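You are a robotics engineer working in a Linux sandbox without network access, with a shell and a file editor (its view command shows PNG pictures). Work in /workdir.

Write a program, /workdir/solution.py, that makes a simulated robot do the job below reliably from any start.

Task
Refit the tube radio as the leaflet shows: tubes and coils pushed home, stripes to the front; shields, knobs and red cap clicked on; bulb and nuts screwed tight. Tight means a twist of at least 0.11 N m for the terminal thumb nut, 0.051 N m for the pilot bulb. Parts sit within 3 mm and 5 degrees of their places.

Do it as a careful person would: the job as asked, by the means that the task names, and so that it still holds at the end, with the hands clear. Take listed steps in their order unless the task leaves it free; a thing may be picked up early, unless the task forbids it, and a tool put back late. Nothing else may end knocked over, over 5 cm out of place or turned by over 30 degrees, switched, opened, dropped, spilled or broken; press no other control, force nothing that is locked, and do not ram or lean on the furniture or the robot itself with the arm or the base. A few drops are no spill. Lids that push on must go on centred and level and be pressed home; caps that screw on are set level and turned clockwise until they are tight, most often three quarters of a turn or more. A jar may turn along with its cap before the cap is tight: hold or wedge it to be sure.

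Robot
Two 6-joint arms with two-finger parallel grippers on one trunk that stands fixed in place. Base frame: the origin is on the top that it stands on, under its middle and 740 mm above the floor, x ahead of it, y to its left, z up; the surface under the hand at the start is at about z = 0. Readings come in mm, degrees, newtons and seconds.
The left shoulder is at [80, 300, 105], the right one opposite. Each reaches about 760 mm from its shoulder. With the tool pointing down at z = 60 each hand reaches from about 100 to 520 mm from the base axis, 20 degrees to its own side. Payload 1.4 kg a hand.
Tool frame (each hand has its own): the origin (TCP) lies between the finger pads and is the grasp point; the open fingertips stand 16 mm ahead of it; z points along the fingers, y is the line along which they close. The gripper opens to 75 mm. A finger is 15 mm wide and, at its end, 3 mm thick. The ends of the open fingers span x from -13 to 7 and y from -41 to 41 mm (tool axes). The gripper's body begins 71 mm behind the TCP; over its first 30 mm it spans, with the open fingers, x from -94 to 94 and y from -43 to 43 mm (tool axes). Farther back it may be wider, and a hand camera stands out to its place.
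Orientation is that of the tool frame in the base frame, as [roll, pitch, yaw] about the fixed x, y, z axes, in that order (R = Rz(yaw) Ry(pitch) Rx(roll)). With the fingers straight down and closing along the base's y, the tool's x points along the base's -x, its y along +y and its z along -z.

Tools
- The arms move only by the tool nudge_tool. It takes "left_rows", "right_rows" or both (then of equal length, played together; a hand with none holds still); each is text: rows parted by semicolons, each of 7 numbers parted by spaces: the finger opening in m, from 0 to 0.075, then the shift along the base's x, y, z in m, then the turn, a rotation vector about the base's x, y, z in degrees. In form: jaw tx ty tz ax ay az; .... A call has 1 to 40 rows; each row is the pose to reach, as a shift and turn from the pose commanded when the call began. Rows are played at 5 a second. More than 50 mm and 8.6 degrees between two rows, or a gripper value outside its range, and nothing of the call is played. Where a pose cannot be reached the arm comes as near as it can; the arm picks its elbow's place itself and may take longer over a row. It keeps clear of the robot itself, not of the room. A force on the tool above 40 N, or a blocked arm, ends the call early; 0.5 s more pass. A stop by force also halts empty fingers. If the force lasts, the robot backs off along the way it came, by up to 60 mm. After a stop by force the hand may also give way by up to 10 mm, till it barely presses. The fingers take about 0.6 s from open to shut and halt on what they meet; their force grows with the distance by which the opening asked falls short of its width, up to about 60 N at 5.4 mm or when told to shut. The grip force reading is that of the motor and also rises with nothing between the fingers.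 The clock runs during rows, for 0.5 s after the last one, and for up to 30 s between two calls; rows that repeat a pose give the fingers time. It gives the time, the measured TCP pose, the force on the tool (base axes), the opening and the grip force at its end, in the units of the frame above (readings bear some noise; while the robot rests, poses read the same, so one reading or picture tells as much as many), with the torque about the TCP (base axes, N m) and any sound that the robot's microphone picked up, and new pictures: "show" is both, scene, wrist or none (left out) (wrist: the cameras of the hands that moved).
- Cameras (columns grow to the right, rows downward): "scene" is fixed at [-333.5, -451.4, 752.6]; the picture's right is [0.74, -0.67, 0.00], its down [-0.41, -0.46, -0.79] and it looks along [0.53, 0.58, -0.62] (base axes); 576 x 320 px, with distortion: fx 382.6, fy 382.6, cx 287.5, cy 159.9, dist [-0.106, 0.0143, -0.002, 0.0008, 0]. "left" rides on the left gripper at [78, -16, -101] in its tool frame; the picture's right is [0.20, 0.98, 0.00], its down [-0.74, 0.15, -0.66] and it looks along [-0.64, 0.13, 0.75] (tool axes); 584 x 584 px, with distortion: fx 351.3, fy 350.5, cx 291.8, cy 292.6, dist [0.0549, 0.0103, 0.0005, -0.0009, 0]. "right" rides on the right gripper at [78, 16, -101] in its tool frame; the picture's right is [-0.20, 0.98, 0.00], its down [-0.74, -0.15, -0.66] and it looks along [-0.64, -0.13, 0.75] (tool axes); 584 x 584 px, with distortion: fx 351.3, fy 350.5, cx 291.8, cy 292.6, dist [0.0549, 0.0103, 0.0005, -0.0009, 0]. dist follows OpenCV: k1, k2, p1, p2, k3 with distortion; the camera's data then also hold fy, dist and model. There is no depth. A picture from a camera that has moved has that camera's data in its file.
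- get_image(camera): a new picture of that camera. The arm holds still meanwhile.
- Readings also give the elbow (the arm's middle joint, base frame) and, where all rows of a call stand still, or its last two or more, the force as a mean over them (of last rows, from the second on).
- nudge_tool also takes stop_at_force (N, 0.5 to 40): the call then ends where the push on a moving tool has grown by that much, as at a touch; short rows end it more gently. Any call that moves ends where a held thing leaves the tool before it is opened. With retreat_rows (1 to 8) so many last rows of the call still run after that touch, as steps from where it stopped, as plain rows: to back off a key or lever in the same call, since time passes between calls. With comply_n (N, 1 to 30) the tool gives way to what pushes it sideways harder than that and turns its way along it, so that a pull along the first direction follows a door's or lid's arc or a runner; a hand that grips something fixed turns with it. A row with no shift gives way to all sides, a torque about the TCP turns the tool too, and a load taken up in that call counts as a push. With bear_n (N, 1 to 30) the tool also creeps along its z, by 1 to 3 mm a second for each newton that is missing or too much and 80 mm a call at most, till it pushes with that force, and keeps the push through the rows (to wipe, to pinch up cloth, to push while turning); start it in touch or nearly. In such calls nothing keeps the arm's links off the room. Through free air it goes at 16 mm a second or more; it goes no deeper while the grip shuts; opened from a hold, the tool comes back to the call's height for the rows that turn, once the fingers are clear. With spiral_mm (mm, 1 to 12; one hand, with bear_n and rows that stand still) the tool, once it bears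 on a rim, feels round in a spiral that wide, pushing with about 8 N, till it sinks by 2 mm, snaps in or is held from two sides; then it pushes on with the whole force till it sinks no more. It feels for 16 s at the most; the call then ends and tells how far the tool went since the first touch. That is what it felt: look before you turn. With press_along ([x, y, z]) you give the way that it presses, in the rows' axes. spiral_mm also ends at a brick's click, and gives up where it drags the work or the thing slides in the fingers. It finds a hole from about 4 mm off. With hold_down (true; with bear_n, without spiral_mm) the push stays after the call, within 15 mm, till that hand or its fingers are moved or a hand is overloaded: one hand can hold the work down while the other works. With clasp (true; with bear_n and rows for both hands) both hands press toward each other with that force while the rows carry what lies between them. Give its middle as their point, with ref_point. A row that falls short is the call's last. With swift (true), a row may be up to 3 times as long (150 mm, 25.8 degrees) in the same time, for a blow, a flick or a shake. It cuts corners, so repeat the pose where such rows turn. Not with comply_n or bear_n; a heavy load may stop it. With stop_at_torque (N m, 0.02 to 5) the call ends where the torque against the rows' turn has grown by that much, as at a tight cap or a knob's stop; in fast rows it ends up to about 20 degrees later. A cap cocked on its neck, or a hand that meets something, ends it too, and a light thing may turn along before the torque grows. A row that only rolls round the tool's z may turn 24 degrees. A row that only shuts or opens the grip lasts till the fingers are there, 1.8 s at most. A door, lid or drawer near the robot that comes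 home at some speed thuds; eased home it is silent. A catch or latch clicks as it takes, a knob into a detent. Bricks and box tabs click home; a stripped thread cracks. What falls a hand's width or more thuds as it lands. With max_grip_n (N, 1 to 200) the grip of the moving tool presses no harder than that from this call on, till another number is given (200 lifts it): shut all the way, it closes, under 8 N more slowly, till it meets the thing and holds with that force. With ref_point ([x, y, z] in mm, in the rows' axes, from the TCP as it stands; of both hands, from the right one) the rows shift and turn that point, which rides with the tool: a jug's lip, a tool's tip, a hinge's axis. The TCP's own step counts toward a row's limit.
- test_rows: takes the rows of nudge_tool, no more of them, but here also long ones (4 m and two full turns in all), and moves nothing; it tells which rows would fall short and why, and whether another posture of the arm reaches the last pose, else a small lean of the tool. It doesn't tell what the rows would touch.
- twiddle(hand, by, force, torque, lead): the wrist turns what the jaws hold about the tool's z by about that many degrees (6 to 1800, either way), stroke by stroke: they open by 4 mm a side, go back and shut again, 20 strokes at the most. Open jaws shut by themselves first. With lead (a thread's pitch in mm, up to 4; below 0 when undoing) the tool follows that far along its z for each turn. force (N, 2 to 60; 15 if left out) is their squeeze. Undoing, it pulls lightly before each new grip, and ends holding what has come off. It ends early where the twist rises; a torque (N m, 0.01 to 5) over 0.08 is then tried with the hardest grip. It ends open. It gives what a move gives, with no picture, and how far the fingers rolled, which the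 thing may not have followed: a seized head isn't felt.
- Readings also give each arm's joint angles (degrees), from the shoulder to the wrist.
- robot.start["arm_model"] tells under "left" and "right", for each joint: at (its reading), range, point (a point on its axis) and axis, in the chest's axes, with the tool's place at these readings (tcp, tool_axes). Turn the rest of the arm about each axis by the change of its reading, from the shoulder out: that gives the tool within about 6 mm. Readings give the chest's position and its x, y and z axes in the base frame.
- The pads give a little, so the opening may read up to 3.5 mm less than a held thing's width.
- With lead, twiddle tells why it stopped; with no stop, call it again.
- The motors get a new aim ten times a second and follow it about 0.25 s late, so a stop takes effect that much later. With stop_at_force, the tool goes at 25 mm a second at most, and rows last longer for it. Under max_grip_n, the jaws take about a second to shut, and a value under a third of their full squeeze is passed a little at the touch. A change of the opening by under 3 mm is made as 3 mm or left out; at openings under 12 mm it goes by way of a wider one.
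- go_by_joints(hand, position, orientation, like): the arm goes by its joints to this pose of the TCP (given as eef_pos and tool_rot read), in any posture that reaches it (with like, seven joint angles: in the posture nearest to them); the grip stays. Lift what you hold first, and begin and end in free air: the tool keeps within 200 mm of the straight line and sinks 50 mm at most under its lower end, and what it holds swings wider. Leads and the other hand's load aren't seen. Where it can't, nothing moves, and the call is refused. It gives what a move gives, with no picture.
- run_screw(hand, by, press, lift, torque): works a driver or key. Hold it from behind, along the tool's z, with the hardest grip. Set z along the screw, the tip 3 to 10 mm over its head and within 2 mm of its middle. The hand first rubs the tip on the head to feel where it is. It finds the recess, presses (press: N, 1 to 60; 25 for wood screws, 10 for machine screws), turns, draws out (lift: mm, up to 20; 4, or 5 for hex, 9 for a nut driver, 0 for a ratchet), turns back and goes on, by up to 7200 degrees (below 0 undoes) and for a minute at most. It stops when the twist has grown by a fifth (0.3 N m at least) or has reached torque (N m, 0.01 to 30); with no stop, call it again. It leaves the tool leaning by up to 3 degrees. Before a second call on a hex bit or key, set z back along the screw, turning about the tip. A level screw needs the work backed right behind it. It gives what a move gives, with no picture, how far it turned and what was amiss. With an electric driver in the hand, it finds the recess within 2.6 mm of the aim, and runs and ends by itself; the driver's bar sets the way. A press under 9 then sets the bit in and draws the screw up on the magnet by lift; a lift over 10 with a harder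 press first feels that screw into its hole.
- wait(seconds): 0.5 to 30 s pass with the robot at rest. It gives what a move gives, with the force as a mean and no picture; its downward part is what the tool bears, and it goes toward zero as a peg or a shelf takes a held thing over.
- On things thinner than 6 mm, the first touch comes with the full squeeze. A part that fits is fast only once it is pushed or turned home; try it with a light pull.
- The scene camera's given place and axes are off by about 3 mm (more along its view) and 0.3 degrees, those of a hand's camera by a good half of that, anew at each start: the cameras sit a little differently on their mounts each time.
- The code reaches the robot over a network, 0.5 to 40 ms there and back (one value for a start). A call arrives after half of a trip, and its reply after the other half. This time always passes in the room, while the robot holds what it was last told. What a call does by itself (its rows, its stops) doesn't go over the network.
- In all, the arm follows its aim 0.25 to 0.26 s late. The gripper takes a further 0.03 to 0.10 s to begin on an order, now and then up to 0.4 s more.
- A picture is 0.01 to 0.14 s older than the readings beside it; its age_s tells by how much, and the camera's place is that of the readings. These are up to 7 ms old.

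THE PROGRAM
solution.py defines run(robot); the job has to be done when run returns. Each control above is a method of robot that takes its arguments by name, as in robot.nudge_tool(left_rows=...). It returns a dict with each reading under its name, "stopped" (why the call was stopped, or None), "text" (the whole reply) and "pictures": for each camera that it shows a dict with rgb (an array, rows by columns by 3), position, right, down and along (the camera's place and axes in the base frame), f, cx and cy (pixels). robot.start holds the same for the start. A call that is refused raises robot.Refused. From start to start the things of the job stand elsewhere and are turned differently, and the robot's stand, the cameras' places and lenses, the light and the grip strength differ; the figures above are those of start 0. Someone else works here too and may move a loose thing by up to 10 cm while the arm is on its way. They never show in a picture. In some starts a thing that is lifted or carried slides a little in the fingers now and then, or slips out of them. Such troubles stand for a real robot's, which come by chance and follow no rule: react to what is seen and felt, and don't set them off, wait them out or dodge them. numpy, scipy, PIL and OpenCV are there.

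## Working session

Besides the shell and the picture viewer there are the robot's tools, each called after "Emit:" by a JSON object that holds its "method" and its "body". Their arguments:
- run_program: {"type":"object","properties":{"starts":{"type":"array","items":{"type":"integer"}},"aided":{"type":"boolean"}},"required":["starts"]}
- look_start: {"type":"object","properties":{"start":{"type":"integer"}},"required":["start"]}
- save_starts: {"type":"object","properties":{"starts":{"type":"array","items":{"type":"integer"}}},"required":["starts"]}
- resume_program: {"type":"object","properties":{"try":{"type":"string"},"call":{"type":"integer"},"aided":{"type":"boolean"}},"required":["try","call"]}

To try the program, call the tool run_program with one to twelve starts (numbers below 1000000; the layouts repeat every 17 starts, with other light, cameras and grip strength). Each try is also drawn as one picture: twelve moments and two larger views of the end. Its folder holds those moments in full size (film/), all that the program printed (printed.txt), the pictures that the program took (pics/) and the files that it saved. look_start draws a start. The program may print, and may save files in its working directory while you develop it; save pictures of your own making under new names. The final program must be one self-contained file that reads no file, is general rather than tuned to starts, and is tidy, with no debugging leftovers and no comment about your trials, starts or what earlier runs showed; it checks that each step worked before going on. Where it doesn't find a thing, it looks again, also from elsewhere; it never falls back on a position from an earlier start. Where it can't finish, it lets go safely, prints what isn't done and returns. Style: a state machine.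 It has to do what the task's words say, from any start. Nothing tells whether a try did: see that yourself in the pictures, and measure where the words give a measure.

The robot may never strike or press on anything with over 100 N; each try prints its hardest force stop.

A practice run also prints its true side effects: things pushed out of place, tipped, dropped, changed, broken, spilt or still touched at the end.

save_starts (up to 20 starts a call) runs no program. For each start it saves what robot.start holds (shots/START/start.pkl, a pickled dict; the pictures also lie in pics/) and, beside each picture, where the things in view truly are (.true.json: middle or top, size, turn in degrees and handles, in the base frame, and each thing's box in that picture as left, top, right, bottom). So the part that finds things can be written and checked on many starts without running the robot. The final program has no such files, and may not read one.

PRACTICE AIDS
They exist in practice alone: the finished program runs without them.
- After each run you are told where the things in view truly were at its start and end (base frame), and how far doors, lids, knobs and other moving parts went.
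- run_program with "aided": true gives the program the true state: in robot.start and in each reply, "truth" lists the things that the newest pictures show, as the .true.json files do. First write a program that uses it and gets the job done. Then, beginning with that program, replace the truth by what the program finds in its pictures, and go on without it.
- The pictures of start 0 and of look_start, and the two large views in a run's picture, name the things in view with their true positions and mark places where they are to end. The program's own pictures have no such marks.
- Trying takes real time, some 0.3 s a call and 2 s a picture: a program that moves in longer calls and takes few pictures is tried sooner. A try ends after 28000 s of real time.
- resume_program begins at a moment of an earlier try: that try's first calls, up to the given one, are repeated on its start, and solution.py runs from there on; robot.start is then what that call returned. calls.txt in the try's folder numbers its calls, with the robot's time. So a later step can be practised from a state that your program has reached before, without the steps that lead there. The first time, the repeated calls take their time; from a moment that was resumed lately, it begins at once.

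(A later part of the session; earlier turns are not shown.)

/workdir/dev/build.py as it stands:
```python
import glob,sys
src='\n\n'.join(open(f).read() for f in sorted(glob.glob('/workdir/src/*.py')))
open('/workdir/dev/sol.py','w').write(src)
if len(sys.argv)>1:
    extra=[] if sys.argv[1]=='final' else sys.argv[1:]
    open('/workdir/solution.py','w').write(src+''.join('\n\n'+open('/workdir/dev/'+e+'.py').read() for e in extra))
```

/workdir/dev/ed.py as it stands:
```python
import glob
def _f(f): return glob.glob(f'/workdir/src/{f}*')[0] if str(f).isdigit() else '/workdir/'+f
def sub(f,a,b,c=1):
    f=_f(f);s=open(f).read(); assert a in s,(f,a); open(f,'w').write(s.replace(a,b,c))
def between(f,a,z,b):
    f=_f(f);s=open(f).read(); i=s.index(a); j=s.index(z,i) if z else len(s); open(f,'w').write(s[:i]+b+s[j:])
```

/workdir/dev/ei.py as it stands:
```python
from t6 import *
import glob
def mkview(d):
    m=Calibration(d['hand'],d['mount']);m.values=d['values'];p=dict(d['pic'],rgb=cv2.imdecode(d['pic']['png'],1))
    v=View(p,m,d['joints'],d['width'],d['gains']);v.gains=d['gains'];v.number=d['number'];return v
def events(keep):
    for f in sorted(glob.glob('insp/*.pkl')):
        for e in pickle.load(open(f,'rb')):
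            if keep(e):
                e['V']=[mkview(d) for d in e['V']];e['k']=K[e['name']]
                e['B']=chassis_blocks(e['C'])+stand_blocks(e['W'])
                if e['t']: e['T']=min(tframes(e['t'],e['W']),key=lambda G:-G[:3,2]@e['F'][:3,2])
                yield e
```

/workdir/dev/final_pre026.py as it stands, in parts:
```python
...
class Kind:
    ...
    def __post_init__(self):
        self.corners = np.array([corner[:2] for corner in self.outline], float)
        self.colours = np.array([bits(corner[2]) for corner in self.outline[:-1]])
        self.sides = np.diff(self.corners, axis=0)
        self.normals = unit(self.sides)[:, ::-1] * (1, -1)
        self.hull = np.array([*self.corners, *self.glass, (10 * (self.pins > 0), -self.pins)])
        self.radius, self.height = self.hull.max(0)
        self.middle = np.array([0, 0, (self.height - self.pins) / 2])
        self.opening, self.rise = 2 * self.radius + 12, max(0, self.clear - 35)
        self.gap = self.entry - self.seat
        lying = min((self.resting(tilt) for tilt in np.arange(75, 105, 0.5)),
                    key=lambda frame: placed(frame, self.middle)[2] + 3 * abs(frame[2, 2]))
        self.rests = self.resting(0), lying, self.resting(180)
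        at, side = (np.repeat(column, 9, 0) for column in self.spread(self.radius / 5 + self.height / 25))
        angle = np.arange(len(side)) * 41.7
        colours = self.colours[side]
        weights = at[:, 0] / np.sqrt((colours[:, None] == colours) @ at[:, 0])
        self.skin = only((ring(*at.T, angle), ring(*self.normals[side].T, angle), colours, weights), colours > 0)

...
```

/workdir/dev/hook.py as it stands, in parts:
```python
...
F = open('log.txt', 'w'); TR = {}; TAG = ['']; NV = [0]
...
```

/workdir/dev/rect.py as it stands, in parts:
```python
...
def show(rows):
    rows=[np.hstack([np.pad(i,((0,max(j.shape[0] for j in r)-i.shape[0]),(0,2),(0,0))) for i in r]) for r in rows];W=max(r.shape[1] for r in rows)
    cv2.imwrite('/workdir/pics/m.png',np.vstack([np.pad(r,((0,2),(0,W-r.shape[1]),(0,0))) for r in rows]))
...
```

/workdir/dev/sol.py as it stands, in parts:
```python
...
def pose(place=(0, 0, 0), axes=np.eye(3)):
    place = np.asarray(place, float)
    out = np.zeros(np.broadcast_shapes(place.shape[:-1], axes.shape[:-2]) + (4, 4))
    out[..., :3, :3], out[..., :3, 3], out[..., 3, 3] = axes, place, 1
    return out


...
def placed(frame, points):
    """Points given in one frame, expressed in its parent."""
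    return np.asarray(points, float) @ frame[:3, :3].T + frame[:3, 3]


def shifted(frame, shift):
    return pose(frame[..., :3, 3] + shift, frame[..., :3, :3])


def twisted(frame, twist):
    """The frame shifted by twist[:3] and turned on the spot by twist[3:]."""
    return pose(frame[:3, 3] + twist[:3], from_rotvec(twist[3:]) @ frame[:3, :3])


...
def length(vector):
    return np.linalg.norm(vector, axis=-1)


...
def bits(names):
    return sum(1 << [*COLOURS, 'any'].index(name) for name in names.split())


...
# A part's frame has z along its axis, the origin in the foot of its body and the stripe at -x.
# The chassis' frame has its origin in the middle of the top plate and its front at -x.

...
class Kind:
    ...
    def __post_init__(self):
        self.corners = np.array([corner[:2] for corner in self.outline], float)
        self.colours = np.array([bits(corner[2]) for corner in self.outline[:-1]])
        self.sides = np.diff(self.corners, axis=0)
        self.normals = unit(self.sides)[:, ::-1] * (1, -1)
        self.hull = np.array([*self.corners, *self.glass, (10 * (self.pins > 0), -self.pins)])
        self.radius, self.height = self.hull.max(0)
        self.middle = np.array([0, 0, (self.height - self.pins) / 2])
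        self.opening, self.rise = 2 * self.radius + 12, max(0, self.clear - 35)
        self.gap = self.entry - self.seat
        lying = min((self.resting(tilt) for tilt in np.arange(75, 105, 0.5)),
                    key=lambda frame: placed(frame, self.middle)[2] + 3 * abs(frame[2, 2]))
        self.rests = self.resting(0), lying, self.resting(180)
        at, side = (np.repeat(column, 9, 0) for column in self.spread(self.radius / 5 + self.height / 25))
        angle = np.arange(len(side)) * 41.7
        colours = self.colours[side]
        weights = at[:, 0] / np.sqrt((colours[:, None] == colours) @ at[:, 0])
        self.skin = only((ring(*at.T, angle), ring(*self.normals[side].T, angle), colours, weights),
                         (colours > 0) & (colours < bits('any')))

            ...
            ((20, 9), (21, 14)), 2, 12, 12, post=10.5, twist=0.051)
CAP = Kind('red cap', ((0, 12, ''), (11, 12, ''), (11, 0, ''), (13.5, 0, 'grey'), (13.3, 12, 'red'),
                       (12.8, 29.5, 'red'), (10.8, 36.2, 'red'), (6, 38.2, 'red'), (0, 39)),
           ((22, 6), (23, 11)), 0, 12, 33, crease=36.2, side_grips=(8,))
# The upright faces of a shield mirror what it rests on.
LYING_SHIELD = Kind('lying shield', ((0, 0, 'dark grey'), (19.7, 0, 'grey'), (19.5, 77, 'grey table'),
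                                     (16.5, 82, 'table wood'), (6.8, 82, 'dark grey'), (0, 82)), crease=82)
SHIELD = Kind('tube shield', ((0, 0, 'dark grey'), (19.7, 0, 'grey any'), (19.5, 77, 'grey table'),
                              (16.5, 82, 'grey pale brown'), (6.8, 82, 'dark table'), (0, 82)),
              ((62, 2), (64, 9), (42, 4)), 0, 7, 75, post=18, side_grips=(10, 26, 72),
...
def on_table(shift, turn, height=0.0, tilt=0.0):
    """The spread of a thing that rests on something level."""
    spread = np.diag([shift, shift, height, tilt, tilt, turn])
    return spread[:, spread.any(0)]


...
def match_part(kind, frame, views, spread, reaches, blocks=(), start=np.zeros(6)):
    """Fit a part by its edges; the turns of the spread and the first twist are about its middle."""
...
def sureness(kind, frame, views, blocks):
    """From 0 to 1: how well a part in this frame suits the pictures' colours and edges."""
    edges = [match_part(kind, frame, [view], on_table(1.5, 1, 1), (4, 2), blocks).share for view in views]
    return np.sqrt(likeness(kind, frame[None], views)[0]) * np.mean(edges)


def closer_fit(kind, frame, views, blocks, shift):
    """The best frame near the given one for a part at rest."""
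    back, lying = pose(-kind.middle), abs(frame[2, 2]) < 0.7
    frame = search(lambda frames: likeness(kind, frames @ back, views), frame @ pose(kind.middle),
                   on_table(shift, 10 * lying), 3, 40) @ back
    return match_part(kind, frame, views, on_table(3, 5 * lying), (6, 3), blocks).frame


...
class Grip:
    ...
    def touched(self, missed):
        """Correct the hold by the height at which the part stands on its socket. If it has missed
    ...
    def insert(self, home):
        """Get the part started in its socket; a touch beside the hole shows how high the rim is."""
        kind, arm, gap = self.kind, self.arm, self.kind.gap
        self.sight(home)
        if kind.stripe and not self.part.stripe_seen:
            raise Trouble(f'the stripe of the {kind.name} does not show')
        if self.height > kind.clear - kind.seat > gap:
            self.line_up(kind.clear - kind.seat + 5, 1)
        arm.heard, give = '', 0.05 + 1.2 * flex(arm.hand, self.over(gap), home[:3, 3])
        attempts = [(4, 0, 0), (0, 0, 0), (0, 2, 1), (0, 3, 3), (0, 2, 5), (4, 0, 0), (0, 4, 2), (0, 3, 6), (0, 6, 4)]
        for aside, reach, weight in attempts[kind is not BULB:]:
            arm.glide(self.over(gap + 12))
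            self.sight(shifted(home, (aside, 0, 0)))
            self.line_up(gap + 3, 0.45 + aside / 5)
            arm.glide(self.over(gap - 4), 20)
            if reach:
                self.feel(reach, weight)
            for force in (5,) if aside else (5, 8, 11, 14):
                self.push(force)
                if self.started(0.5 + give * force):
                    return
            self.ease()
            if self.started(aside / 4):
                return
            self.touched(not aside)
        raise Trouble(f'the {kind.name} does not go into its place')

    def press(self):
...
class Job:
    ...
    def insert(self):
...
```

```bash
cd /workdir/dev; export OMP_NUM_THREADS=1 OPENBLAS_NUM_THREADS=1; python - <<'E'
import sys;sys.path.insert(0,'/workdir/dev')
from ed import *
sub(30,"""colours, weights),
                         (colours > 0) & (colours < bits('any')))""","colours, weights), colours > 0)")
sub(30,"        colours = self.colours[side]\n","        colours = self.colours[side] & ~bits('any')\n")
sub(30,"(19.7, 0, 'grey any'), (19.5, 77, 'grey table'),\n                              (16.5","(19.7, 0, 'any'), (19.5, 77, 'grey table any'),\n                              (16.5")
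sub(30,"(13.5, 0, 'grey'), (13.3, 12, 'red'),","(13.5, 0, 'grey any'), (13.3, 12, 'red'),")
sub(30,"(12.8, 29.5, 'red'), (10.8, 36.2, 'red'), (6, 38.2, 'red')","(12.7, 29, 'red'), (10.5, 36, 'red')")
sub(30,"crease=36.2","crease=36")
sub(30,"# The chassis' frame has","# On a mirroring face, marked 'any', edges count whatever colour they show.\n# The chassis' frame has")
E
python build.py; cp sol.py /tmp/s0.py
cat > ly.py <<'E'
from ei import *
R=[];Q=[]
for e in events(lambda e:e['t'] and e['name']==sys.argv[1] and e['t']['tilt']>45):
    k=e['k'];m=placed(e['T'],k.middle);F=shifted(e['F'],(m-placed(e['F'],k.middle))*(1,1,0))
    if length((F-e['F'])[:3,3])>20: continue
    if e['tag']=='insp':
        G=twisted(F@pose(k.middle),np.r_[0,0,0,0,0,180])@pose(-k.middle);X=[closer_fit(k,shifted(x,(2,2,0)),e['V'],e['B'],k.radius/4) for x in (F,G)]
        R.append((length(placed(X[0],k.middle)-m),*[sureness(k,x,e['V'],e['B']) for x in X]))
    else:
        X=match_part(k,shifted(F,(1,-1,0)),e['V'],on_table(2,2,.5),(8,4,2),e['B']);Q.append((length(placed(X.frame,k.middle)-m),X.share))
R=np.array(R);Q=np.array(Q);np.set_printoptions(precision=2)
print('insp rms %.2f'%np.sqrt(np.mean(R[:,0]**2)),'sure min %.2f'%R[:,1].min(),'flip ratio',np.sort(R[:,2]/R[:,1])[-4:],'refit rms %.2f max %.1f share %.2f'%(np.sqrt(np.mean(Q[:,0]**2)),Q[:,0].max(),Q[:,1].mean()))
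E
python rp.py "cap|shield"; python ly.py "red cap"; python ly.py "tube shield"; sed -i "s/(19.7, 0, 'grey'), (19.5, 77, 'grey table'),/(19.7, 0, 'grey any'), (19.5, 77, 'grey table any'),/" sol.py; python ly.py "tube shield";  python rp.py shield; cp final_pre026.py sol.py; echo old; python ly.py "red cap"; python ly.py "tube shield"; python build.py
```

```text
cap      9 xy med 1.15 rms 1.44 tilt 1.0 share 0.73 slips 1  61 1064 p54 #124 ... 2.8/0 [1.5, 2.8, 0.2, 1.1, 0.7, 1.4, 1.8, 1.1, 0.5]
shield  14 xy med 0.61 rms 0.99 tilt 0.6 share 0.81 slips 2   [0.9, 0.4, 0.5, 0.5, 1.2, 1.7, 0.6, 0.6, 0.2, 0.9, 0.2, 2.0, 1.5, 0.4]
insp rms 1.29 sure min 0.62 flip ratio [0.32 0.33 0.35 0.4 ] refit rms 1.47 max 3.5 share 0.73
insp rms 1.74 sure min 0.27 flip ratio [0.65 0.66 0.71 0.77] refit rms 1.72 max 3.5 share 0.56
insp rms 1.72 sure min 0.32 flip ratio [0.7  0.73 0.79 0.8 ] refit rms 1.68 max 3.7 share 0.67
shield  14 xy med 0.61 rms 1.00 tilt 0.6 share 0.81 slips 2   [0.9, 0.4, 0.5, 0.5, 1.2, 1.7, 0.6, 0.6, 0.2, 0.9, 0.3, 2.0, 1.5, 0.4]
old
insp rms 1.28 sure min 0.54 flip ratio [0.32 0.33 0.34 0.4 ] refit rms 1.19 max 2.5 share 0.63
insp rms 1.80 sure min 0.27 flip ratio [0.67 0.68 0.71 0.76] refit rms 1.74 max 3.5 share 0.58
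```

```bash
cd /workdir/dev; python - <<'E'
import sys;sys.path.insert(0,'/workdir/dev')
from ed import *
sub(80,"""                return
            self.touched(not aside)
""","""                return
            if self.height > gap + 8:
                break
            self.touched(not aside)
""")
E
python build.py hook kk hook3
```

```text
(no output)
```

Emit:
{"method": "run_program", "body": {"starts": [68,69,71,73,74,75,76,87,82,84], "aided": true}}

```text
start 68: the program ran to its end; ended at 2045 s after 2296 calls; force stops 0; side effects: none; picture: runs/028_start68/film.png
truly, at the start (base frame, mm): terminal thumb nut middle [93.0, 448.0, 7.0], turned -171.0 degrees; terminal thumb nut middle [416.0, 471.0, 7.0], turned -54.0 degrees; pilot bulb middle [412.0, -244.0, 8.0], turned -96.0 degrees; red bulb cap middle [462.0, -179.0, 14.0], turned -116.0 degrees; small knob middle [72.0, -97.0, 10.0], turned -164.0 degrees; large knob middle [98.0, 82.0, 10.0], turned 169.0 degrees; small knob middle [261.0, -80.0, 10.0], turned 44.0 degrees; red coil middle [360.0, -46.0, 41.0], turned -102.0 degrees; yellow coil middle [347.0, -105.0, 41.0], turned -102.0 degrees; slim tube middle [327.0, 654.0, 50.0], turned -65.0 degrees; slim tube middle [357.0, 591.0, 50.0], turned -65.0 degrees; tube shield middle [159.0, -67.0, 20.0], turned -108.0 degrees; power tube middle [376.0, 716.0, 62.0], turned -65.0 degrees; power tube middle [435.0, 589.0, 62.0], turned -65.0 degrees; rectifier tube middle [405.0, 653.0, 63.0], turned -65.0 degrees; radio chassis middle [325.0, 260.0, 53.0], turned -90.0 degrees
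truly, at the end (base frame, mm): terminal thumb nut middle [257.0, 412.0, 63.0], turned -138.0 degrees; terminal thumb nut middle [257.0, 362.0, 63.0], turned -153.0 degrees; red bulb cap middle [257.0, 112.0, 70.0], turned -105.0 degrees; small knob middle [257.0, 172.0, 63.0], turned 176.0 degrees; large knob middle [257.0, 236.0, 63.0], turned -131.0 degrees; small knob middle [257.0, 302.0, 63.0], turned -176.0 degrees; red coil middle [323.0, 400.0, 71.0], turned -91.0 degrees; yellow coil middle [323.0, 260.0, 71.0], turned -91.0 degrees; blue coil middle [323.0, 120.0, 71.0], turned -90.0 degrees; tube shield middle [323.0, 330.0, 91.0], turned -30.0 degrees; tube shield middle [323.0, 190.0, 91.0], turned -65.0 degrees; power tube middle [392.0, 390.0, 92.0], turned -90.0 degrees; power tube middle [392.0, 315.0, 92.0], turned -90.0 degrees; tube holder middle [374.0, 638.0, 10.0], turned -65.0 degrees; radio chassis middle [325.0, 260.0, 53.0], turned -90.0 degrees; coil holder middle [355.0, -71.0, 10.0], turned -102.0 degrees
PICK: the thumb nut does not show under the hand.
The thumb nut is not where it was.
The radio is refitted.

start 69: the program ran to its end; ended at 3619 s after 3838 calls; force stops 0; side effects: radio pens pencil5 was pushed out of place; radio pens pen6 was pushed out of place; picture: runs/028_start69/film.png
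truly, at the start (base frame, mm): terminal thumb nut middle [542.0, 453.0, 7.0], turned 67.0 degrees; terminal thumb nut middle [83.0, 487.0, 7.0], turned -76.0 degrees; pilot bulb middle [235.0, -122.0, 8.0], turned 73.0 degrees; red bulb cap middle [344.0, -388.0, 14.0], turned 7.0 degrees; small knob middle [131.0, -220.0, 10.0], turned 20.0 degrees; small knob middle [282.0, -182.0, 10.0], turned 164.0 degrees; red coil middle [359.0, -177.0, 41.0], turned -91.0 degrees; yellow coil middle [480.0, -286.0, 17.0], turned -89.0 degrees; blue coil middle [360.0, -117.0, 41.0], turned -91.0 degrees; slim tube middle [279.0, 474.0, 50.0], turned -97.0 degrees; slim tube middle [270.0, 405.0, 50.0], turned -97.0 degrees; tube shield middle [99.0, -10.0, 20.0], turned 110.0 degrees; tube shield middle [104.0, 129.0, 20.0], turned -37.0 degrees; power tube middle [352.0, 501.0, 62.0], turned -97.0 degrees; power tube middle [336.0, 362.0, 62.0], turned -97.0 degrees; rectifier tube middle [344.0, 431.0, 63.0], turned -97.0 degrees
truly, at the end (base frame, mm): terminal thumb nut middle [207.0, 262.0, 63.0], turned -68.0 degrees; terminal thumb nut middle [207.0, 212.0, 63.0], turned -100.0 degrees; small knob middle [207.0, 152.0, 63.0], turned -159.0 degrees; large knob middle [207.0, 86.0, 63.0], turned -124.0 degrees; red coil middle [273.0, 250.0, 71.0], turned -91.0 degrees; yellow coil middle [273.0, 110.0, 71.0], turned -89.0 degrees; tube shield middle [273.0, 180.0, 91.0], turned -107.0 degrees; tube shield middle [273.0, 40.0, 91.0], turned -104.0 degrees; power tube middle [341.0, 240.0, 92.0], turned -90.0 degrees; power tube middle [342.0, 165.0, 92.0], turned -90.0 degrees; rectifier tube middle [341.0, 85.0, 93.0], turned -90.0 degrees; tube holder middle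 [309.0, 435.0, 10.0], turned -97.0 degrees; coil holder middle [359.0, -202.0, 10.0], turned -91.0 degrees
PICK: the small knob does not show under the hand.
PLAN: no hand gets at the rectifier tube.
The rectifier tube is not where it was.
The rectifier tube is not where it was.
SEARCH: the rectifier tube is not to be found.
PICK: the fingers missed the rectifier tube.
The rectifier tube is not where it was.
The rectifier tube is not where it was.
The rectifier tube is not where it was.
PICK: stopped in row 6 (left hand): the held thing left the tool; the commanded pose is now the measured one.
The power tube is not where it was.
The radio is refitted.

start 71: the program ran to its end; ended at 2493 s after 2644 calls; force stops 3, the hardest at 40 N; side effects: none; picture: runs/028_start71/film.png
truly, at the start (base frame, mm): terminal thumb nut middle [386.0, 469.0, 7.0], turned -74.0 degrees; terminal thumb nut middle [223.0, 423.0, 7.0], turned -162.0 degrees; red bulb cap middle [125.0, -34.0, 14.0], turned 8.0 degrees; large knob middle [268.0, -431.0, 10.0], turned -162.0 degrees; small knob middle [272.0, -275.0, 10.0], turned 0.0 degrees; red coil middle [380.0, -327.0, 41.0], turned -93.0 degrees; yellow coil middle [376.0, -387.0, 41.0], turned -93.0 degrees; blue coil middle [383.0, -267.0, 41.0], turned -93.0 degrees; slim tube middle [390.0, 306.0, 50.0], turned -88.0 degrees; slim tube middle [393.0, 236.0, 50.0], turned -88.0 degrees; tube shield middle [529.0, -436.0, 20.0], turned -133.0 degrees; tube shield middle [162.0, -195.0, 20.0], turned 95.0 degrees; power tube middle [459.0, 344.0, 62.0], turned -88.0 degrees; power tube middle [465.0, 204.0, 62.0], turned -88.0 degrees; rectifier tube middle [462.0, 274.0, 63.0], turned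 -88.0 degrees; tube holder middle [427.0, 273.0, 10.0], turned -88.0 degrees
truly, at the end (base frame, mm): terminal thumb nut middle [257.0, 112.0, 63.0], turned -108.0 degrees; red bulb cap middle [257.0, -188.0, 70.0], turned 130.0 degrees; small knob middle [257.0, -128.0, 63.0], turned 48.0 degrees; red coil middle [323.0, 100.0, 71.0], turned -90.0 degrees; blue coil middle [323.0, -180.0, 71.0], turned -90.0 degrees; slim tube middle [323.0, 30.0, 80.0], turned -90.0 degrees; tube shield middle [323.0, -110.0, 91.0], turned 167.0 degrees; tube shield middle [323.0, 30.0, 91.0], turned -166.0 degrees; power tube middle [392.0, 90.0, 92.0], turned -90.0 degrees; power tube middle [392.0, 15.0, 92.0], turned -90.0 degrees; rectifier tube middle [391.0, -66.0, 93.0], turned -90.0 degrees; coil holder middle [378.0, -352.0, 10.0], turned -93.0 degrees; tube holder middle [427.0, 273.0, 10.0], turned -88.0 degrees
FASTEN: stopped in row 5 (left hand): the force on the tool passed its limit at 40 N (the readings are from after the stop); the commanded pose is now the measured one.
FASTEN: stopped in row 5 (left hand): the force on the tool passed its limit at 40 N (the readings are from after the stop); the commanded pose is now the measured one.
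The tube shield is not where it was.
The tube shield is not where it was.
The tube shield is not where it was.
The tube shield is not where it was.
FASTEN: stopped in row 6 (left hand): the force on the tool passed its limit at 40 N (the readings are from after the stop); the commanded pose is now the measured one.
The radio is refitted.

start 73: the program ran to its end; ended at 2143 s after 2321 calls; force stops 0; side effects: none; picture: runs/028_start73/film.png
truly, at the start (base frame, mm): terminal thumb nut middle [469.0, 424.0, 7.0], turned -109.0 degrees; terminal thumb nut middle [460.0, 318.0, 7.0], turned 124.0 degrees; red bulb cap middle [155.0, -35.0, 14.0], turned -33.0 degrees; small knob middle [420.0, -255.0, 10.0], turned -84.0 degrees; large knob middle [114.0, -108.0, 10.0], turned 9.0 degrees; small knob middle [254.0, -236.0, 10.0], turned -92.0 degrees; red coil middle [436.0, -40.0, 41.0], turned -75.0 degrees; yellow coil middle [451.0, -98.0, 41.0], turned -75.0 degrees; blue coil middle [421.0, 18.0, 41.0], turned -75.0 degrees; slim tube middle [299.0, 601.0, 50.0], turned -58.0 degrees; slim tube middle [336.0, 541.0, 50.0], turned -58.0 degrees; tube shield middle [485.0, 185.0, 20.0], turned -85.0 degrees; tube shield middle [284.0, -130.0, 20.0], turned 83.0 degrees; power tube middle [341.0, 667.0, 62.0], turned -58.0 degrees; power tube middle [414.0, 548.0, 62.0], turned -58.0 degrees; rectifier tube middle [377.0, 608.0, 63.0], turned -58.0 degrees
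truly, at the end (base frame, mm): terminal thumb nut middle [257.0, 412.0, 63.0], turned -20.0 degrees; terminal thumb nut middle [257.0, 362.0, 63.0], turned 103.0 degrees; red bulb cap middle [257.0, 112.0, 70.0], turned 126.0 degrees; small knob middle [257.0, 172.0, 63.0], turned -13.0 degrees; large knob middle [257.0, 236.0, 63.0], turned 168.0 degrees; small knob middle [257.0, 302.0, 63.0], turned -81.0 degrees; red coil middle [323.0, 400.0, 71.0], turned -91.0 degrees; yellow coil middle [323.0, 260.0, 71.0], turned -91.0 degrees; blue coil middle [323.0, 120.0, 71.0], turned -90.0 degrees; slim tube middle [323.0, 330.0, 80.0], turned -90.0 degrees; tube shield middle [323.0, 330.0, 91.0], turned -29.0 degrees; tube shield middle [323.0, 190.0, 91.0], turned -91.0 degrees; power tube middle [391.0, 315.0, 92.0], turned -90.0 degrees; power tube middle [391.0, 390.0, 92.0], turned -90.0 degrees; rectifier tube middle [392.0, 235.0, 93.0], turned -90.0 degrees; tube holder middle [348.0, 589.0, 10.0], turned -58.0 degrees
The red cap is not where it was.
The radio is refitted.

start 74: the program ran to its end; ended at 2402 s after 2549 calls; force stops 0; side effects: radio pens pen1 was pushed out of place; radio pens pen3 was pushed out of place; radio pens pencil2 was pushed out of place; picture: runs/028_start74/film.png
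truly, at the start (base frame, mm): terminal thumb nut middle [125.0, -2.0, 7.0], turned 57.0 degrees; terminal thumb nut middle [105.0, -86.0, 7.0], turned -3.0 degrees; red bulb cap middle [313.0, -588.0, 14.0], turned 89.0 degrees; small knob middle [262.0, -463.0, 10.0], turned -3.0 degrees; large knob middle [65.0, -484.0, 10.0], turned -91.0 degrees; small knob middle [596.0, -543.0, 10.0], turned -163.0 degrees; red coil middle [415.0, -550.0, 41.0], turned -90.0 degrees; yellow coil middle [415.0, -610.0, 41.0], turned -90.0 degrees; blue coil middle [415.0, -490.0, 41.0], turned -90.0 degrees; slim tube middle [339.0, 130.0, 50.0], turned -84.0 degrees; slim tube middle [347.0, 61.0, 50.0], turned -84.0 degrees; tube shield middle [149.0, -736.0, 20.0], turned 153.0 degrees; tube shield middle [373.0, -789.0, 20.0], turned 68.0 degrees; power tube middle [405.0, 173.0, 62.0], turned -84.0 degrees; power tube middle [420.0, 33.0, 62.0], turned -84.0 degrees; rectifier tube middle [413.0, 103.0, 63.0], turned -84.0 degrees
truly, at the end (base frame, mm): terminal thumb nut middle [257.0, -138.0, 63.0], turned 136.0 degrees; terminal thumb nut middle [257.0, -88.0, 63.0], turned 37.0 degrees; red bulb cap middle [257.0, -388.0, 70.0], turned -137.0 degrees; small knob middle [257.0, -328.0, 63.0], turned 127.0 degrees; large knob middle [257.0, -264.0, 63.0], turned -91.0 degrees; small knob middle [257.0, -198.0, 63.0], turned -64.0 degrees; red coil middle [323.0, -100.0, 71.0], turned -91.0 degrees; yellow coil middle [323.0, -240.0, 71.0], turned -91.0 degrees; blue coil middle [323.0, -380.0, 71.0], turned -90.0 degrees; tube shield middle [323.0, -170.0, 91.0], turned 170.0 degrees; tube shield middle [323.0, -310.0, 91.0], turned -161.0 degrees; power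 tube middle [392.0, -111.0, 92.0], turned -90.0 degrees; power tube middle [391.0, -185.0, 92.0], turned -90.0 degrees; rectifier tube middle [391.0, -265.0, 93.0], turned -90.0 degrees; radio chassis middle [325.0, -240.0, 53.0], turned -90.0 degrees; coil holder middle [415.0, -575.0, 10.0], turned -90.0 degrees
The tube shield is not where it was.
The tube shield is not where it was.
The radio is refitted.

start 75: the program ran to its end; ended at 2780 s after 2845 calls; force stops 0; side effects: none; picture: runs/028_start75/film.png
truly, at the start (base frame, mm): pilot bulb middle [346.0, -472.0, 8.0], turned -62.0 degrees; small knob middle [290.0, -473.0, 10.0], turned -33.0 degrees; large knob middle [171.0, -376.0, 10.0], turned 62.0 degrees; small knob middle [315.0, -557.0, 10.0], turned 170.0 degrees; red coil middle [465.0, -349.0, 41.0], turned -103.0 degrees; blue coil middle [479.0, -291.0, 41.0], turned -103.0 degrees; slim tube middle [302.0, 311.0, 50.0], turned -91.0 degrees; slim tube middle [301.0, 241.0, 50.0], turned -91.0 degrees; tube shield middle [168.0, -503.0, 20.0], turned 128.0 degrees; tube shield middle [144.0, -123.0, 20.0], turned 79.0 degrees; power tube middle [373.0, 346.0, 62.0], turned -91.0 degrees; power tube middle [371.0, 206.0, 62.0], turned -91.0 degrees; rectifier tube middle [372.0, 276.0, 63.0], turned -91.0 degrees; tube holder middle [337.0, 276.0, 10.0], turned -91.0 degrees; pen middle [616.0, 545.0, 75.0], turned 29.0 degrees; coil holder middle [460.0, -374.0, 10.0], turned -103.0 degrees
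truly, at the end (base frame, mm): red bulb cap middle [257.0, -188.0, 70.0], turned -99.0 degrees; red coil middle [323.0, 100.0, 71.0], turned -90.0 degrees; yellow coil middle [323.0, -40.0, 71.0], turned -90.0 degrees; blue coil middle [323.0, -180.0, 71.0], turned -91.0 degrees; tube shield middle [323.0, -110.0, 91.0], turned -158.0 degrees; tube shield middle [323.0, 30.0, 91.0], turned 162.0 degrees; power tube middle [391.0, 15.0, 92.0], turned -90.0 degrees; power tube middle [391.0, 90.0, 92.0], turned -90.0 degrees; rectifier tube middle [391.0, -66.0, 93.0], turned -90.0 degrees; tube holder middle [337.0, 276.0, 10.0], turned -91.0 degrees; coil holder middle [460.0, -374.0, 10.0], turned -103.0 degrees
The tube shield is not where it was.
The tube shield is not where it was.
The tube shield is not where it was.
The tube shield is not where it was.
The radio is refitted.

start 76: the program ran to its end; ended at 3131 s after 3176 calls; force stops 0; side effects: none; picture: runs/028_start76/film.png
truly, at the start (base frame, mm): terminal thumb nut middle [478.0, 248.0, 7.0], turned 165.0 degrees; terminal thumb nut middle [515.0, 435.0, 7.0], turned -120.0 degrees; pilot bulb middle [228.0, -333.0, 8.0], turned 147.0 degrees; red bulb cap middle [229.0, -175.0, 14.0], turned -43.0 degrees; small knob middle [426.0, -227.0, 10.0], turned 178.0 degrees; large knob middle [293.0, -412.0, 10.0], turned -77.0 degrees; small knob middle [498.0, -224.0, 10.0], turned 19.0 degrees; red coil middle [324.0, -160.0, 41.0], turned -74.0 degrees; yellow coil middle [340.0, -217.0, 41.0], turned -74.0 degrees; blue coil middle [307.0, -102.0, 41.0], turned -74.0 degrees; slim tube middle [310.0, 513.0, 50.0], turned -95.0 degrees; slim tube middle [304.0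, 443.0, 50.0], turned -95.0 degrees; tube shield middle [121.0, -133.0, 20.0], turned 17.0 degrees; tube shield middle [475.0, -102.0, 20.0], turned 86.0 degrees; power tube middle [383.0, 541.0, 62.0], turned -95.0 degrees; power tube middle [370.0, 402.0, 62.0], turned -95.0 degrees
truly, at the end (base frame, mm): terminal thumb nut middle [257.0, 262.0, 63.0], turned 64.0 degrees; terminal thumb nut middle [257.0, 312.0, 63.0], turned 150.0 degrees; red bulb cap middle [257.0, 12.0, 70.0], turned -166.0 degrees; small knob middle [257.0, 72.0, 63.0], turned -163.0 degrees; large knob middle [257.0, 136.0, 63.0], turned -7.0 degrees; small knob middle [257.0, 202.0, 63.0], turned 59.0 degrees; red coil middle [323.0, 300.0, 71.0], turned -91.0 degrees; yellow coil middle [323.0, 160.0, 71.0], turned -89.0 degrees; slim tube middle [322.0, 89.0, 81.0], turned -90.0 degrees; tube shield middle [125.0, -142.0, 20.0], turned 113.0 degrees; tube shield middle [323.0, 230.0, 92.0], turned -118.0 degrees; power tube middle [449.0, 521.0, 26.0], turned -109.0 degrees; power tube middle [370.0, 402.0, 62.0], turned -95.0 degrees; rectifier tube middle [377.0, 471.0, 63.0], turned -95.0 degrees; tube holder middle [342.0, 475.0, 10.0], turned -95.0 degrees; coil holder middle [330.0, -184.0, 10.0], turned -74.0 degrees
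The tube shield is not where it was.
The tube shield is not where it was.
The tube shield is not where it was.
The tube shield is not where it was.
The tube shield is not where it was.
The tube shield is not where it was.
INSERT: the tube shield does not go into its place.
INSERT: the tube shield does not go into its place.
INSERT: the tube shield does not go into its place.
INSERT: the tube shield does not go into its place.
INSERT: the tube shield does not go into its place.
INSERT: the tube shield does not go into its place.
INSERT: the tube shield does not go into its place.
INSERT: the tube shield does not go into its place.
INSERT: the tube shield does not go into its place.
Not done: tube shield, rectifier tube, power tube, power tube.

start 87: the program ran to its end; ended at 2467 s after 2679 calls; force stops 0; side effects: none; picture: runs/028_start87/film.png
truly, at the start (base frame, mm): terminal thumb nut middle [477.0, 236.0, 7.0], turned 56.0 degrees; terminal thumb nut middle [389.0, 397.0, 7.0], turned 157.0 degrees; pilot bulb middle [238.0, -128.0, 8.0], turned 66.0 degrees; small knob middle [486.0, -13.0, 10.0], turned -76.0 degrees; large knob middle [165.0, 292.0, 10.0], turned 95.0 degrees; small knob middle [450.0, -372.0, 10.0], turned -17.0 degrees; red coil middle [415.0, -150.0, 41.0], turned -90.0 degrees; yellow coil middle [492.0, -253.0, 17.0], turned -90.0 degrees; blue coil middle [415.0, -90.0, 41.0], turned -90.0 degrees; slim tube middle [242.0, 449.0, 50.0], turned -79.0 degrees; tube shield middle [303.0, -204.0, 20.0], turned -55.0 degrees; tube shield middle [331.0, -97.0, 20.0], turned 133.0 degrees; power tube middle [317.0, 428.0, 62.0], turned -79.0 degrees; rectifier tube middle [304.0, 496.0, 63.0], turned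 -79.0 degrees; coil holder middle [415.0, -175.0, 10.0], turned -90.0 degrees; radio chassis middle [325.0, 160.0, 53.0], turned -90.0 degrees
truly, at the end (base frame, mm): terminal thumb nut middle [257.0, 312.0, 63.0], turned -16.0 degrees; terminal thumb nut middle [257.0, 262.0, 63.0], turned 66.0 degrees; red bulb cap middle [257.0, 12.0, 70.0], turned -120.0 degrees; small knob middle [257.0, 72.0, 63.0], turned -126.0 degrees; large knob middle [257.0, 136.0, 63.0], turned 64.0 degrees; small knob middle [257.0, 202.0, 63.0], turned 55.0 degrees; red coil middle [323.0, 300.0, 71.0], turned -91.0 degrees; yellow coil middle [323.0, 160.0, 71.0], turned -90.0 degrees; blue coil middle [323.0, 20.0, 71.0], turned -91.0 degrees; tube shield middle [323.0, 230.0, 91.0], turned -56.0 degrees; tube shield middle [323.0, 90.0, 91.0], turned 87.0 degrees; power tube middle [390.0, 290.0, 92.0], turned -90.0 degrees; power tube middle [391.0, 215.0, 92.0], turned -90.0 degrees; rectifier tube middle [391.0, 135.0, 93.0], turned -90.0 degrees; tube holder middle [269.0, 490.0, 10.0], turned -79.0 degrees; coil holder middle [415.0, -175.0, 10.0], turned -90.0 degrees
PICK: the thumb nut has slipped out of the fingers.
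The thumb nut is not where it was.
PICK: stopped in row 3 (left hand): the held thing left the tool; the commanded pose is now the measured one.
The thumb nut is not where it was.
PICK: the fingers do not get round the large knob.
PICK: the fingers do not get round the tube shield.
The tube shield is not where it was.
The tube shield is not where it was.
The radio is refitted.

start 82: the program ran to its end; ended at 1620 s after 1722 calls; force stops 0; side effects: none; picture: runs/028_start82/film.png
truly, at the start (base frame, mm): terminal thumb nut middle [102.0, 166.0, 7.0], turned 92.0 degrees; pilot bulb middle [124.0, -202.0, 8.0], turned -69.0 degrees; red bulb cap middle [232.0, -142.0, 14.0], turned 83.0 degrees; small knob middle [173.0, -165.0, 10.0], turned 8.0 degrees; large knob middle [471.0, -276.0, 10.0], turned 127.0 degrees; red coil middle [365.0, -200.0, 41.0], turned -90.0 degrees; yellow coil middle [365.0, -260.0, 41.0], turned -90.0 degrees; blue coil middle [358.0, -88.0, 17.0], turned 85.0 degrees; slim tube middle [259.0, 455.0, 50.0], turned -81.0 degrees; slim tube middle [270.0, 386.0, 50.0], turned -81.0 degrees; tube shield middle [255.0, -309.0, 20.0], turned -168.0 degrees; tube shield middle [383.0, -390.0, 20.0], turned -95.0 degrees; power tube middle [323.0, 501.0, 62.0], turned -81.0 degrees; power tube middle [345.0, 363.0, 62.0], turned -81.0 degrees; rectifier tube middle [334.0, 432.0, 63.0], turned -81.0 degrees; coil holder middle [365.0, -225.0, 10.0], turned -90.0 degrees
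truly, at the end (base frame, mm): terminal thumb nut middle [207.0, 262.0, 63.0], turned -154.0 degrees; terminal thumb nut middle [207.0, 212.0, 63.0], turned 49.0 degrees; red bulb cap middle [207.0, -38.0, 70.0], turned 150.0 degrees; small knob middle [207.0, 22.0, 63.0], turned 8.0 degrees; large knob middle [207.0, 86.0, 63.0], turned 136.0 degrees; small knob middle [207.0, 152.0, 63.0], turned -136.0 degrees; red coil middle [273.0, 250.0, 71.0], turned -89.0 degrees; yellow coil middle [273.0, 110.0, 71.0], turned -90.0 degrees; blue coil middle [358.0, -88.0, 17.0], turned 85.0 degrees; slim tube middle [259.0, 455.0, 50.0], turned -81.0 degrees; slim tube middle [270.0, 386.0, 50.0], turned -81.0 degrees; tube shield middle [255.0, -309.0, 20.0], turned -168.0 degrees; power tube middle [323.0, 501.0, 62.0], turned -81.0 degrees; power tube middle [345.0, 363.0, 62.0], turned -81.0 degrees; rectifier tube middle [334.0, 432.0, 63.0], turned -81.0 degrees; tube holder middle [299.0, 426.0, 10.0], turned -81.0 degrees
PLAN: no hand gets at the blue coil.
PLAN: no hand gets at the blue coil.
PLAN: no hand gets at the blue coil.
PLAN: no hand gets at the blue coil.
PLAN: no hand gets at the blue coil.
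PLAN: no hand gets at the blue coil.
PLAN: no hand gets at the blue coil.
PLAN: no hand gets at the blue coil.
PLAN: no hand gets at the blue coil.
PLAN: no hand gets at the blue coil.
PLAN: no hand gets at the blue coil.
Not done: blue coil, slim tube, slim tube, tube shield, tube shield, rectifier tube, power tube, power tube.

start 84: the program ran to its end; ended at 763 s after 1078 calls; force stops 0; side effects: none; picture: runs/028_start84/film.png
truly, at the start (base frame, mm): terminal thumb nut middle [491.0, 299.0, 7.0], turned -99.0 degrees; pilot bulb middle [514.0, -173.0, 8.0], turned 23.0 degrees; red bulb cap middle [481.0, 213.0, 14.0], turned 18.0 degrees; small knob middle [175.0, 74.0, 10.0], turned 83.0 degrees; large knob middle [189.0, -211.0, 10.0], turned 136.0 degrees; small knob middle [562.0, 31.0, 10.0], turned -45.0 degrees; red coil middle [381.0, -62.0, 41.0], turned -82.0 degrees; yellow coil middle [389.0, -121.0, 41.0], turned -82.0 degrees; blue coil middle [373.0, -2.0, 41.0], turned -82.0 degrees; slim tube middle [282.0, 640.0, 50.0], turned -83.0 degrees; tube shield middle [69.0, 120.0, 20.0], turned 158.0 degrees; tube shield middle [229.0, 15.0, 20.0], turned 172.0 degrees; power tube middle [348.0, 683.0, 62.0], turned -83.0 degrees; power tube middle [364.0, 544.0, 62.0], turned -83.0 degrees; radio chassis middle [325.0, 260.0, 53.0], turned -90.0 degrees; leaflet middle [619.0, 280.0, 133.0], turned -90.0 degrees
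truly, at the end (base frame, mm): terminal thumb nut middle [257.0, 412.0, 63.0], turned 31.0 degrees; terminal thumb nut middle [112.0, 403.0, 7.0], turned 120.0 degrees; small knob middle [175.0, 74.0, 10.0], turned 83.0 degrees; small knob middle [562.0, 31.0, 10.0], turned -45.0 degrees; red coil middle [381.0, -62.0, 41.0], turned -82.0 degrees; yellow coil middle [389.0, -121.0, 41.0], turned -82.0 degrees; blue coil middle [373.0, -2.0, 41.0], turned -82.0 degrees; slim tube middle [282.0, 640.0, 50.0], turned -83.0 degrees; slim tube middle [291.0, 570.0, 50.0], turned -83.0 degrees; tube shield middle [69.0, 120.0, 20.0], turned 158.0 degrees; tube shield middle [229.0, 15.0, 20.0], turned 172.0 degrees; power tube middle [364.0, 544.0, 62.0], turned -83.0 degrees; rectifier tube middle [356.0, 613.0, 63.0], turned -83.0 degrees; radio chassis middle [325.0, 260.0, 53.0], turned -90.0 degrees; tube holder middle [321.0, 609.0, 10.0], turned -83.0 degrees; coil holder middle [384.0, -86.0, 10.0], turned -82.0 degrees
ing from elsewhere, as there is no free way for the arm.
Looking from elsewhere, as there is no free way for the arm.
Looking from elsewhere, as there is no free way for the arm.
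Looking from elsewhere, as there is no free way for the arm.
Looking from elsewhere, as there is no free way for the arm.
Looking from elsewhere, as there is no free way for the arm.
Looking from elsewhere, as there is no free way for the arm.
Looking from elsewhere, as there is no free way for the arm.
Looking from elsewhere, as there is no free way for the arm.
Looking from elsewhere, as there is no free way for the arm.
The thumb nut is not where it was.
Looking from elsewhere, as there is no free way for the arm.
Looking from elsewhere, as there is no free way for the arm.
Looking from elsewhere, as there is no free way for the arm.
Looking from elsewhere, as there is no free way for the arm.
Looking from elsewhere, as there is no free way for the arm.
Looking from elsewhere, as there is no free way for the arm.
Looking from elsewhere, as there is no free way for the arm.
Looking from elsewhere, as there is no free way for the arm.
Looking from elsewhere, as there is no free way for the arm.
Looking from elsewhere, as there is no free way for the arm.
Looking from elsewhere, as there is no free way for the arm.
Looking from elsewhere, as there is no free way for the arm.
Looking from elsewhere, as there is no free way for the arm.
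Looking from elsewhere, as there is no free way for the arm.
Looking from elsewhere, as there is no free way for the arm.
Looking from elsewhere, as there is no free way for the arm.
Looking from elsewhere, as there is no free way for the arm.
Looking from elsewhere, as there is no free way for the arm.
Looking from elsewhere, as there is no free way for the arm.
PICK: the fingers do not get round the thumb nut.
PICK: the fingers do not get round the thumb nut.
PICK: the fingers do not get round the thumb nut.
PICK: the fingers do not get round the thumb nut.
PICK: the fingers do not get round the thumb nut.
PICK: the fingers do not get round the thumb nut.
PICK: the fingers do not get round the thumb nut.
PICK: the fingers do not get round the thumb nut.
PICK: the fingers do not get round the thumb nut.
PICK: the fingers do not get round the thumb nut.
Not done: thumb nut, pilot bulb, red cap, large knob, small knob, small knob, blue coil, yellow coil, red coil, slim tube, slim tube, tube shield, tube shield, rectifier tube, power tube, power tube.
```

```bash
cd /workdir/runs; grep -H "^stand" 028*/log.txt | sed 's/leaflet.*//' | cut -c5-140; echo; f(){ grep -E "MOVE|TROUBLE|DONE|stock|insp" 028_start$1/log.txt | sed -n "/DONE $2 /,\$p" | sed 's/wider.*//; s/missing \[\]//' | cut -c1-${4:-140} | head -${3:-30}; }; f 74 12 22; echo; f 69 14 36
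```

```text
start68/log.txt:stand [-0.7 0.5] clutter [('[632. -330.]', '[84. 80.]'), ('[648. 882.]', '[83.2 49.3]')] 
start69/log.txt:stand [2.1 0.2] clutter [('[608.4 -502.6]', '[67.5 98.2]'), ('[612. 698.]', '[83.2 54.9]')] 
start71/log.txt:stand [-0.6 -0.3] clutter [('[656. -630.]', '[84. 80.]')] 
start73/log.txt:stand [-0.3 0.5] clutter [('[648. -310.]', '[64. 80.]'), ('[654. 876.]', '[77.5 57.7]')] 
start74/log.txt:stand [-0.4 0.7] clutter [('[664. -800.]', '[84. 72.]'), ('[652. 392.]', '[54.9 54.9]')] 
start75/log.txt:stand [-0.6 -0.8] clutter [('[656. -616.]', '[88. 80.]')] 
start76/log.txt:stand [1.4 -0.3] clutter [('[669.6 -395.2]', '[68.5 91.3]'), ('[670. 790.]', '[80.4 54.9]')] 
start82/log.txt:stand [0.1 0.7] clutter [('[618.6 -482.4]', '[79.6 90.8]'), ('[628. 722.]', '[86. 52.1]')] 
start84/log.txt:stand [-0.7 -0.2] clutter [('[632. -330.]', '[84. 80.]'), ('[648. 882.]', '[83.2 49.3]')] 
start87/log.txt:stand [0.2 -0.2] clutter [('[639.1 -439.2]', '[67.8 84.2]'), ('[650. 756.]', '[80.4 54.9]')] 

DONE 12 slim tube 1613 True T[0. 0. 0.] y-90/-90 t0/0
  stock +tubshi38 -tubshi46 
  insp 192 0.46 (0.38, '[2.6 -1.1 0.]', 'T[-1.4 0.3 0.3] y153/-115 t90/90')
MOVE tube shield 1628 cost 12.5 right pitch 110 [159.4 -708.3 19.7] -> [298.5 -546. 19.7] False 
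  stock +tubshi45![263. -558. 20.] -tubshi38![260. -560. 20.] 
  insp 199 0.38 (0.45, '[3.3 1.7 0.]', 'T[-0.3 0.3 0.3] y-69/110 t90/90')
MOVE tube shield 1686 cost 5.5 right pitch 54 [263.3 -558.3 19.7] -> [332. -142. 50.] True 
DONE 13 tube shield 1751 True T[0. 0. 0.] y170/-90 t0/0
  stock -tubshi36![531. -257. 20.] missing ['tube shield']
  insp 208 0.36 None
  stock missing ['tube shield']
  stock +tubshi49![543. -134. 20.] 
  stock -tubshi49![543. -134. 20.] missing ['tube shield']
  insp 214 0.49 None
  stock missing ['tube shield']
  stock missing ['tube shield']
  stock missing ['tube shield']
  stock missing ['tube shield']
  stock missing ['tube shield']
  stock missing ['tube shield']
  stock missing ['tube shield']
  stock missing ['tube shield']

DONE 14 tube shield 2246 True T[0. 0. 0.] y-104/-90 t0/0
  stock missing ['rectifier tube']
  stock missing ['rectifier tube']
  stock missing ['rectifier tube']
  stock missing ['rectifier tube']
  stock missing ['rectifier tube']
  stock missing ['rectifier tube']
  stock missing ['rectifier tube']
  stock missing ['rectifier tube']
  stock missing ['rectifier tube']
  stock missing ['rectifier tube']
  stock missing ['rectifier tube']
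  stock missing ['rectifier tube']
  stock +powtub54 +powtub51 -powtub56 -powtub51 -tubshi43![479. -9. 20.] -tubshi40![481. -84. 20.] missing ['rectifier tube']
  stock +powtub56 -powtub54 missing ['rectifier tube']
  stock missing ['rectifier tube']
  stock missing ['rectifier tube']
  stock missing ['rectifier tube']
  stock missing ['rectifier tube']
  stock missing ['rectifier tube']
  stock missing ['rectifier tube']
  stock missing ['rectifier tube']
  stock +rectub32![525. 608. 57.] 
  stock +rectub48![552. 612. 20.] -rectub32![525. 608. 57.] 
  insp 298 0.32 (0.48, '[27.6 3.8 -36.9]', 'T[-0.3 -1.6 0.9] y102/-81 t84/84')
TROUBLE plan rectifier tube Trouble('no hand gets at the rectifier tube')
  stock -rectub48![552. 612. 20.] missing ['rectifier tube']
  insp 302 0.48 None
  stock +rectub42![553. 608. 20.] 
  stock -rectub42![553. 608. 20.] missing ['rectifier tube']
  insp 306 0.42 None
  stock missing ['rectifier tube']
  stock missing ['rectifier tube']
  stock missing ['rectifier tube']
  stock missing ['rectifier tube']
  stock missing ['rectifier tube']
```

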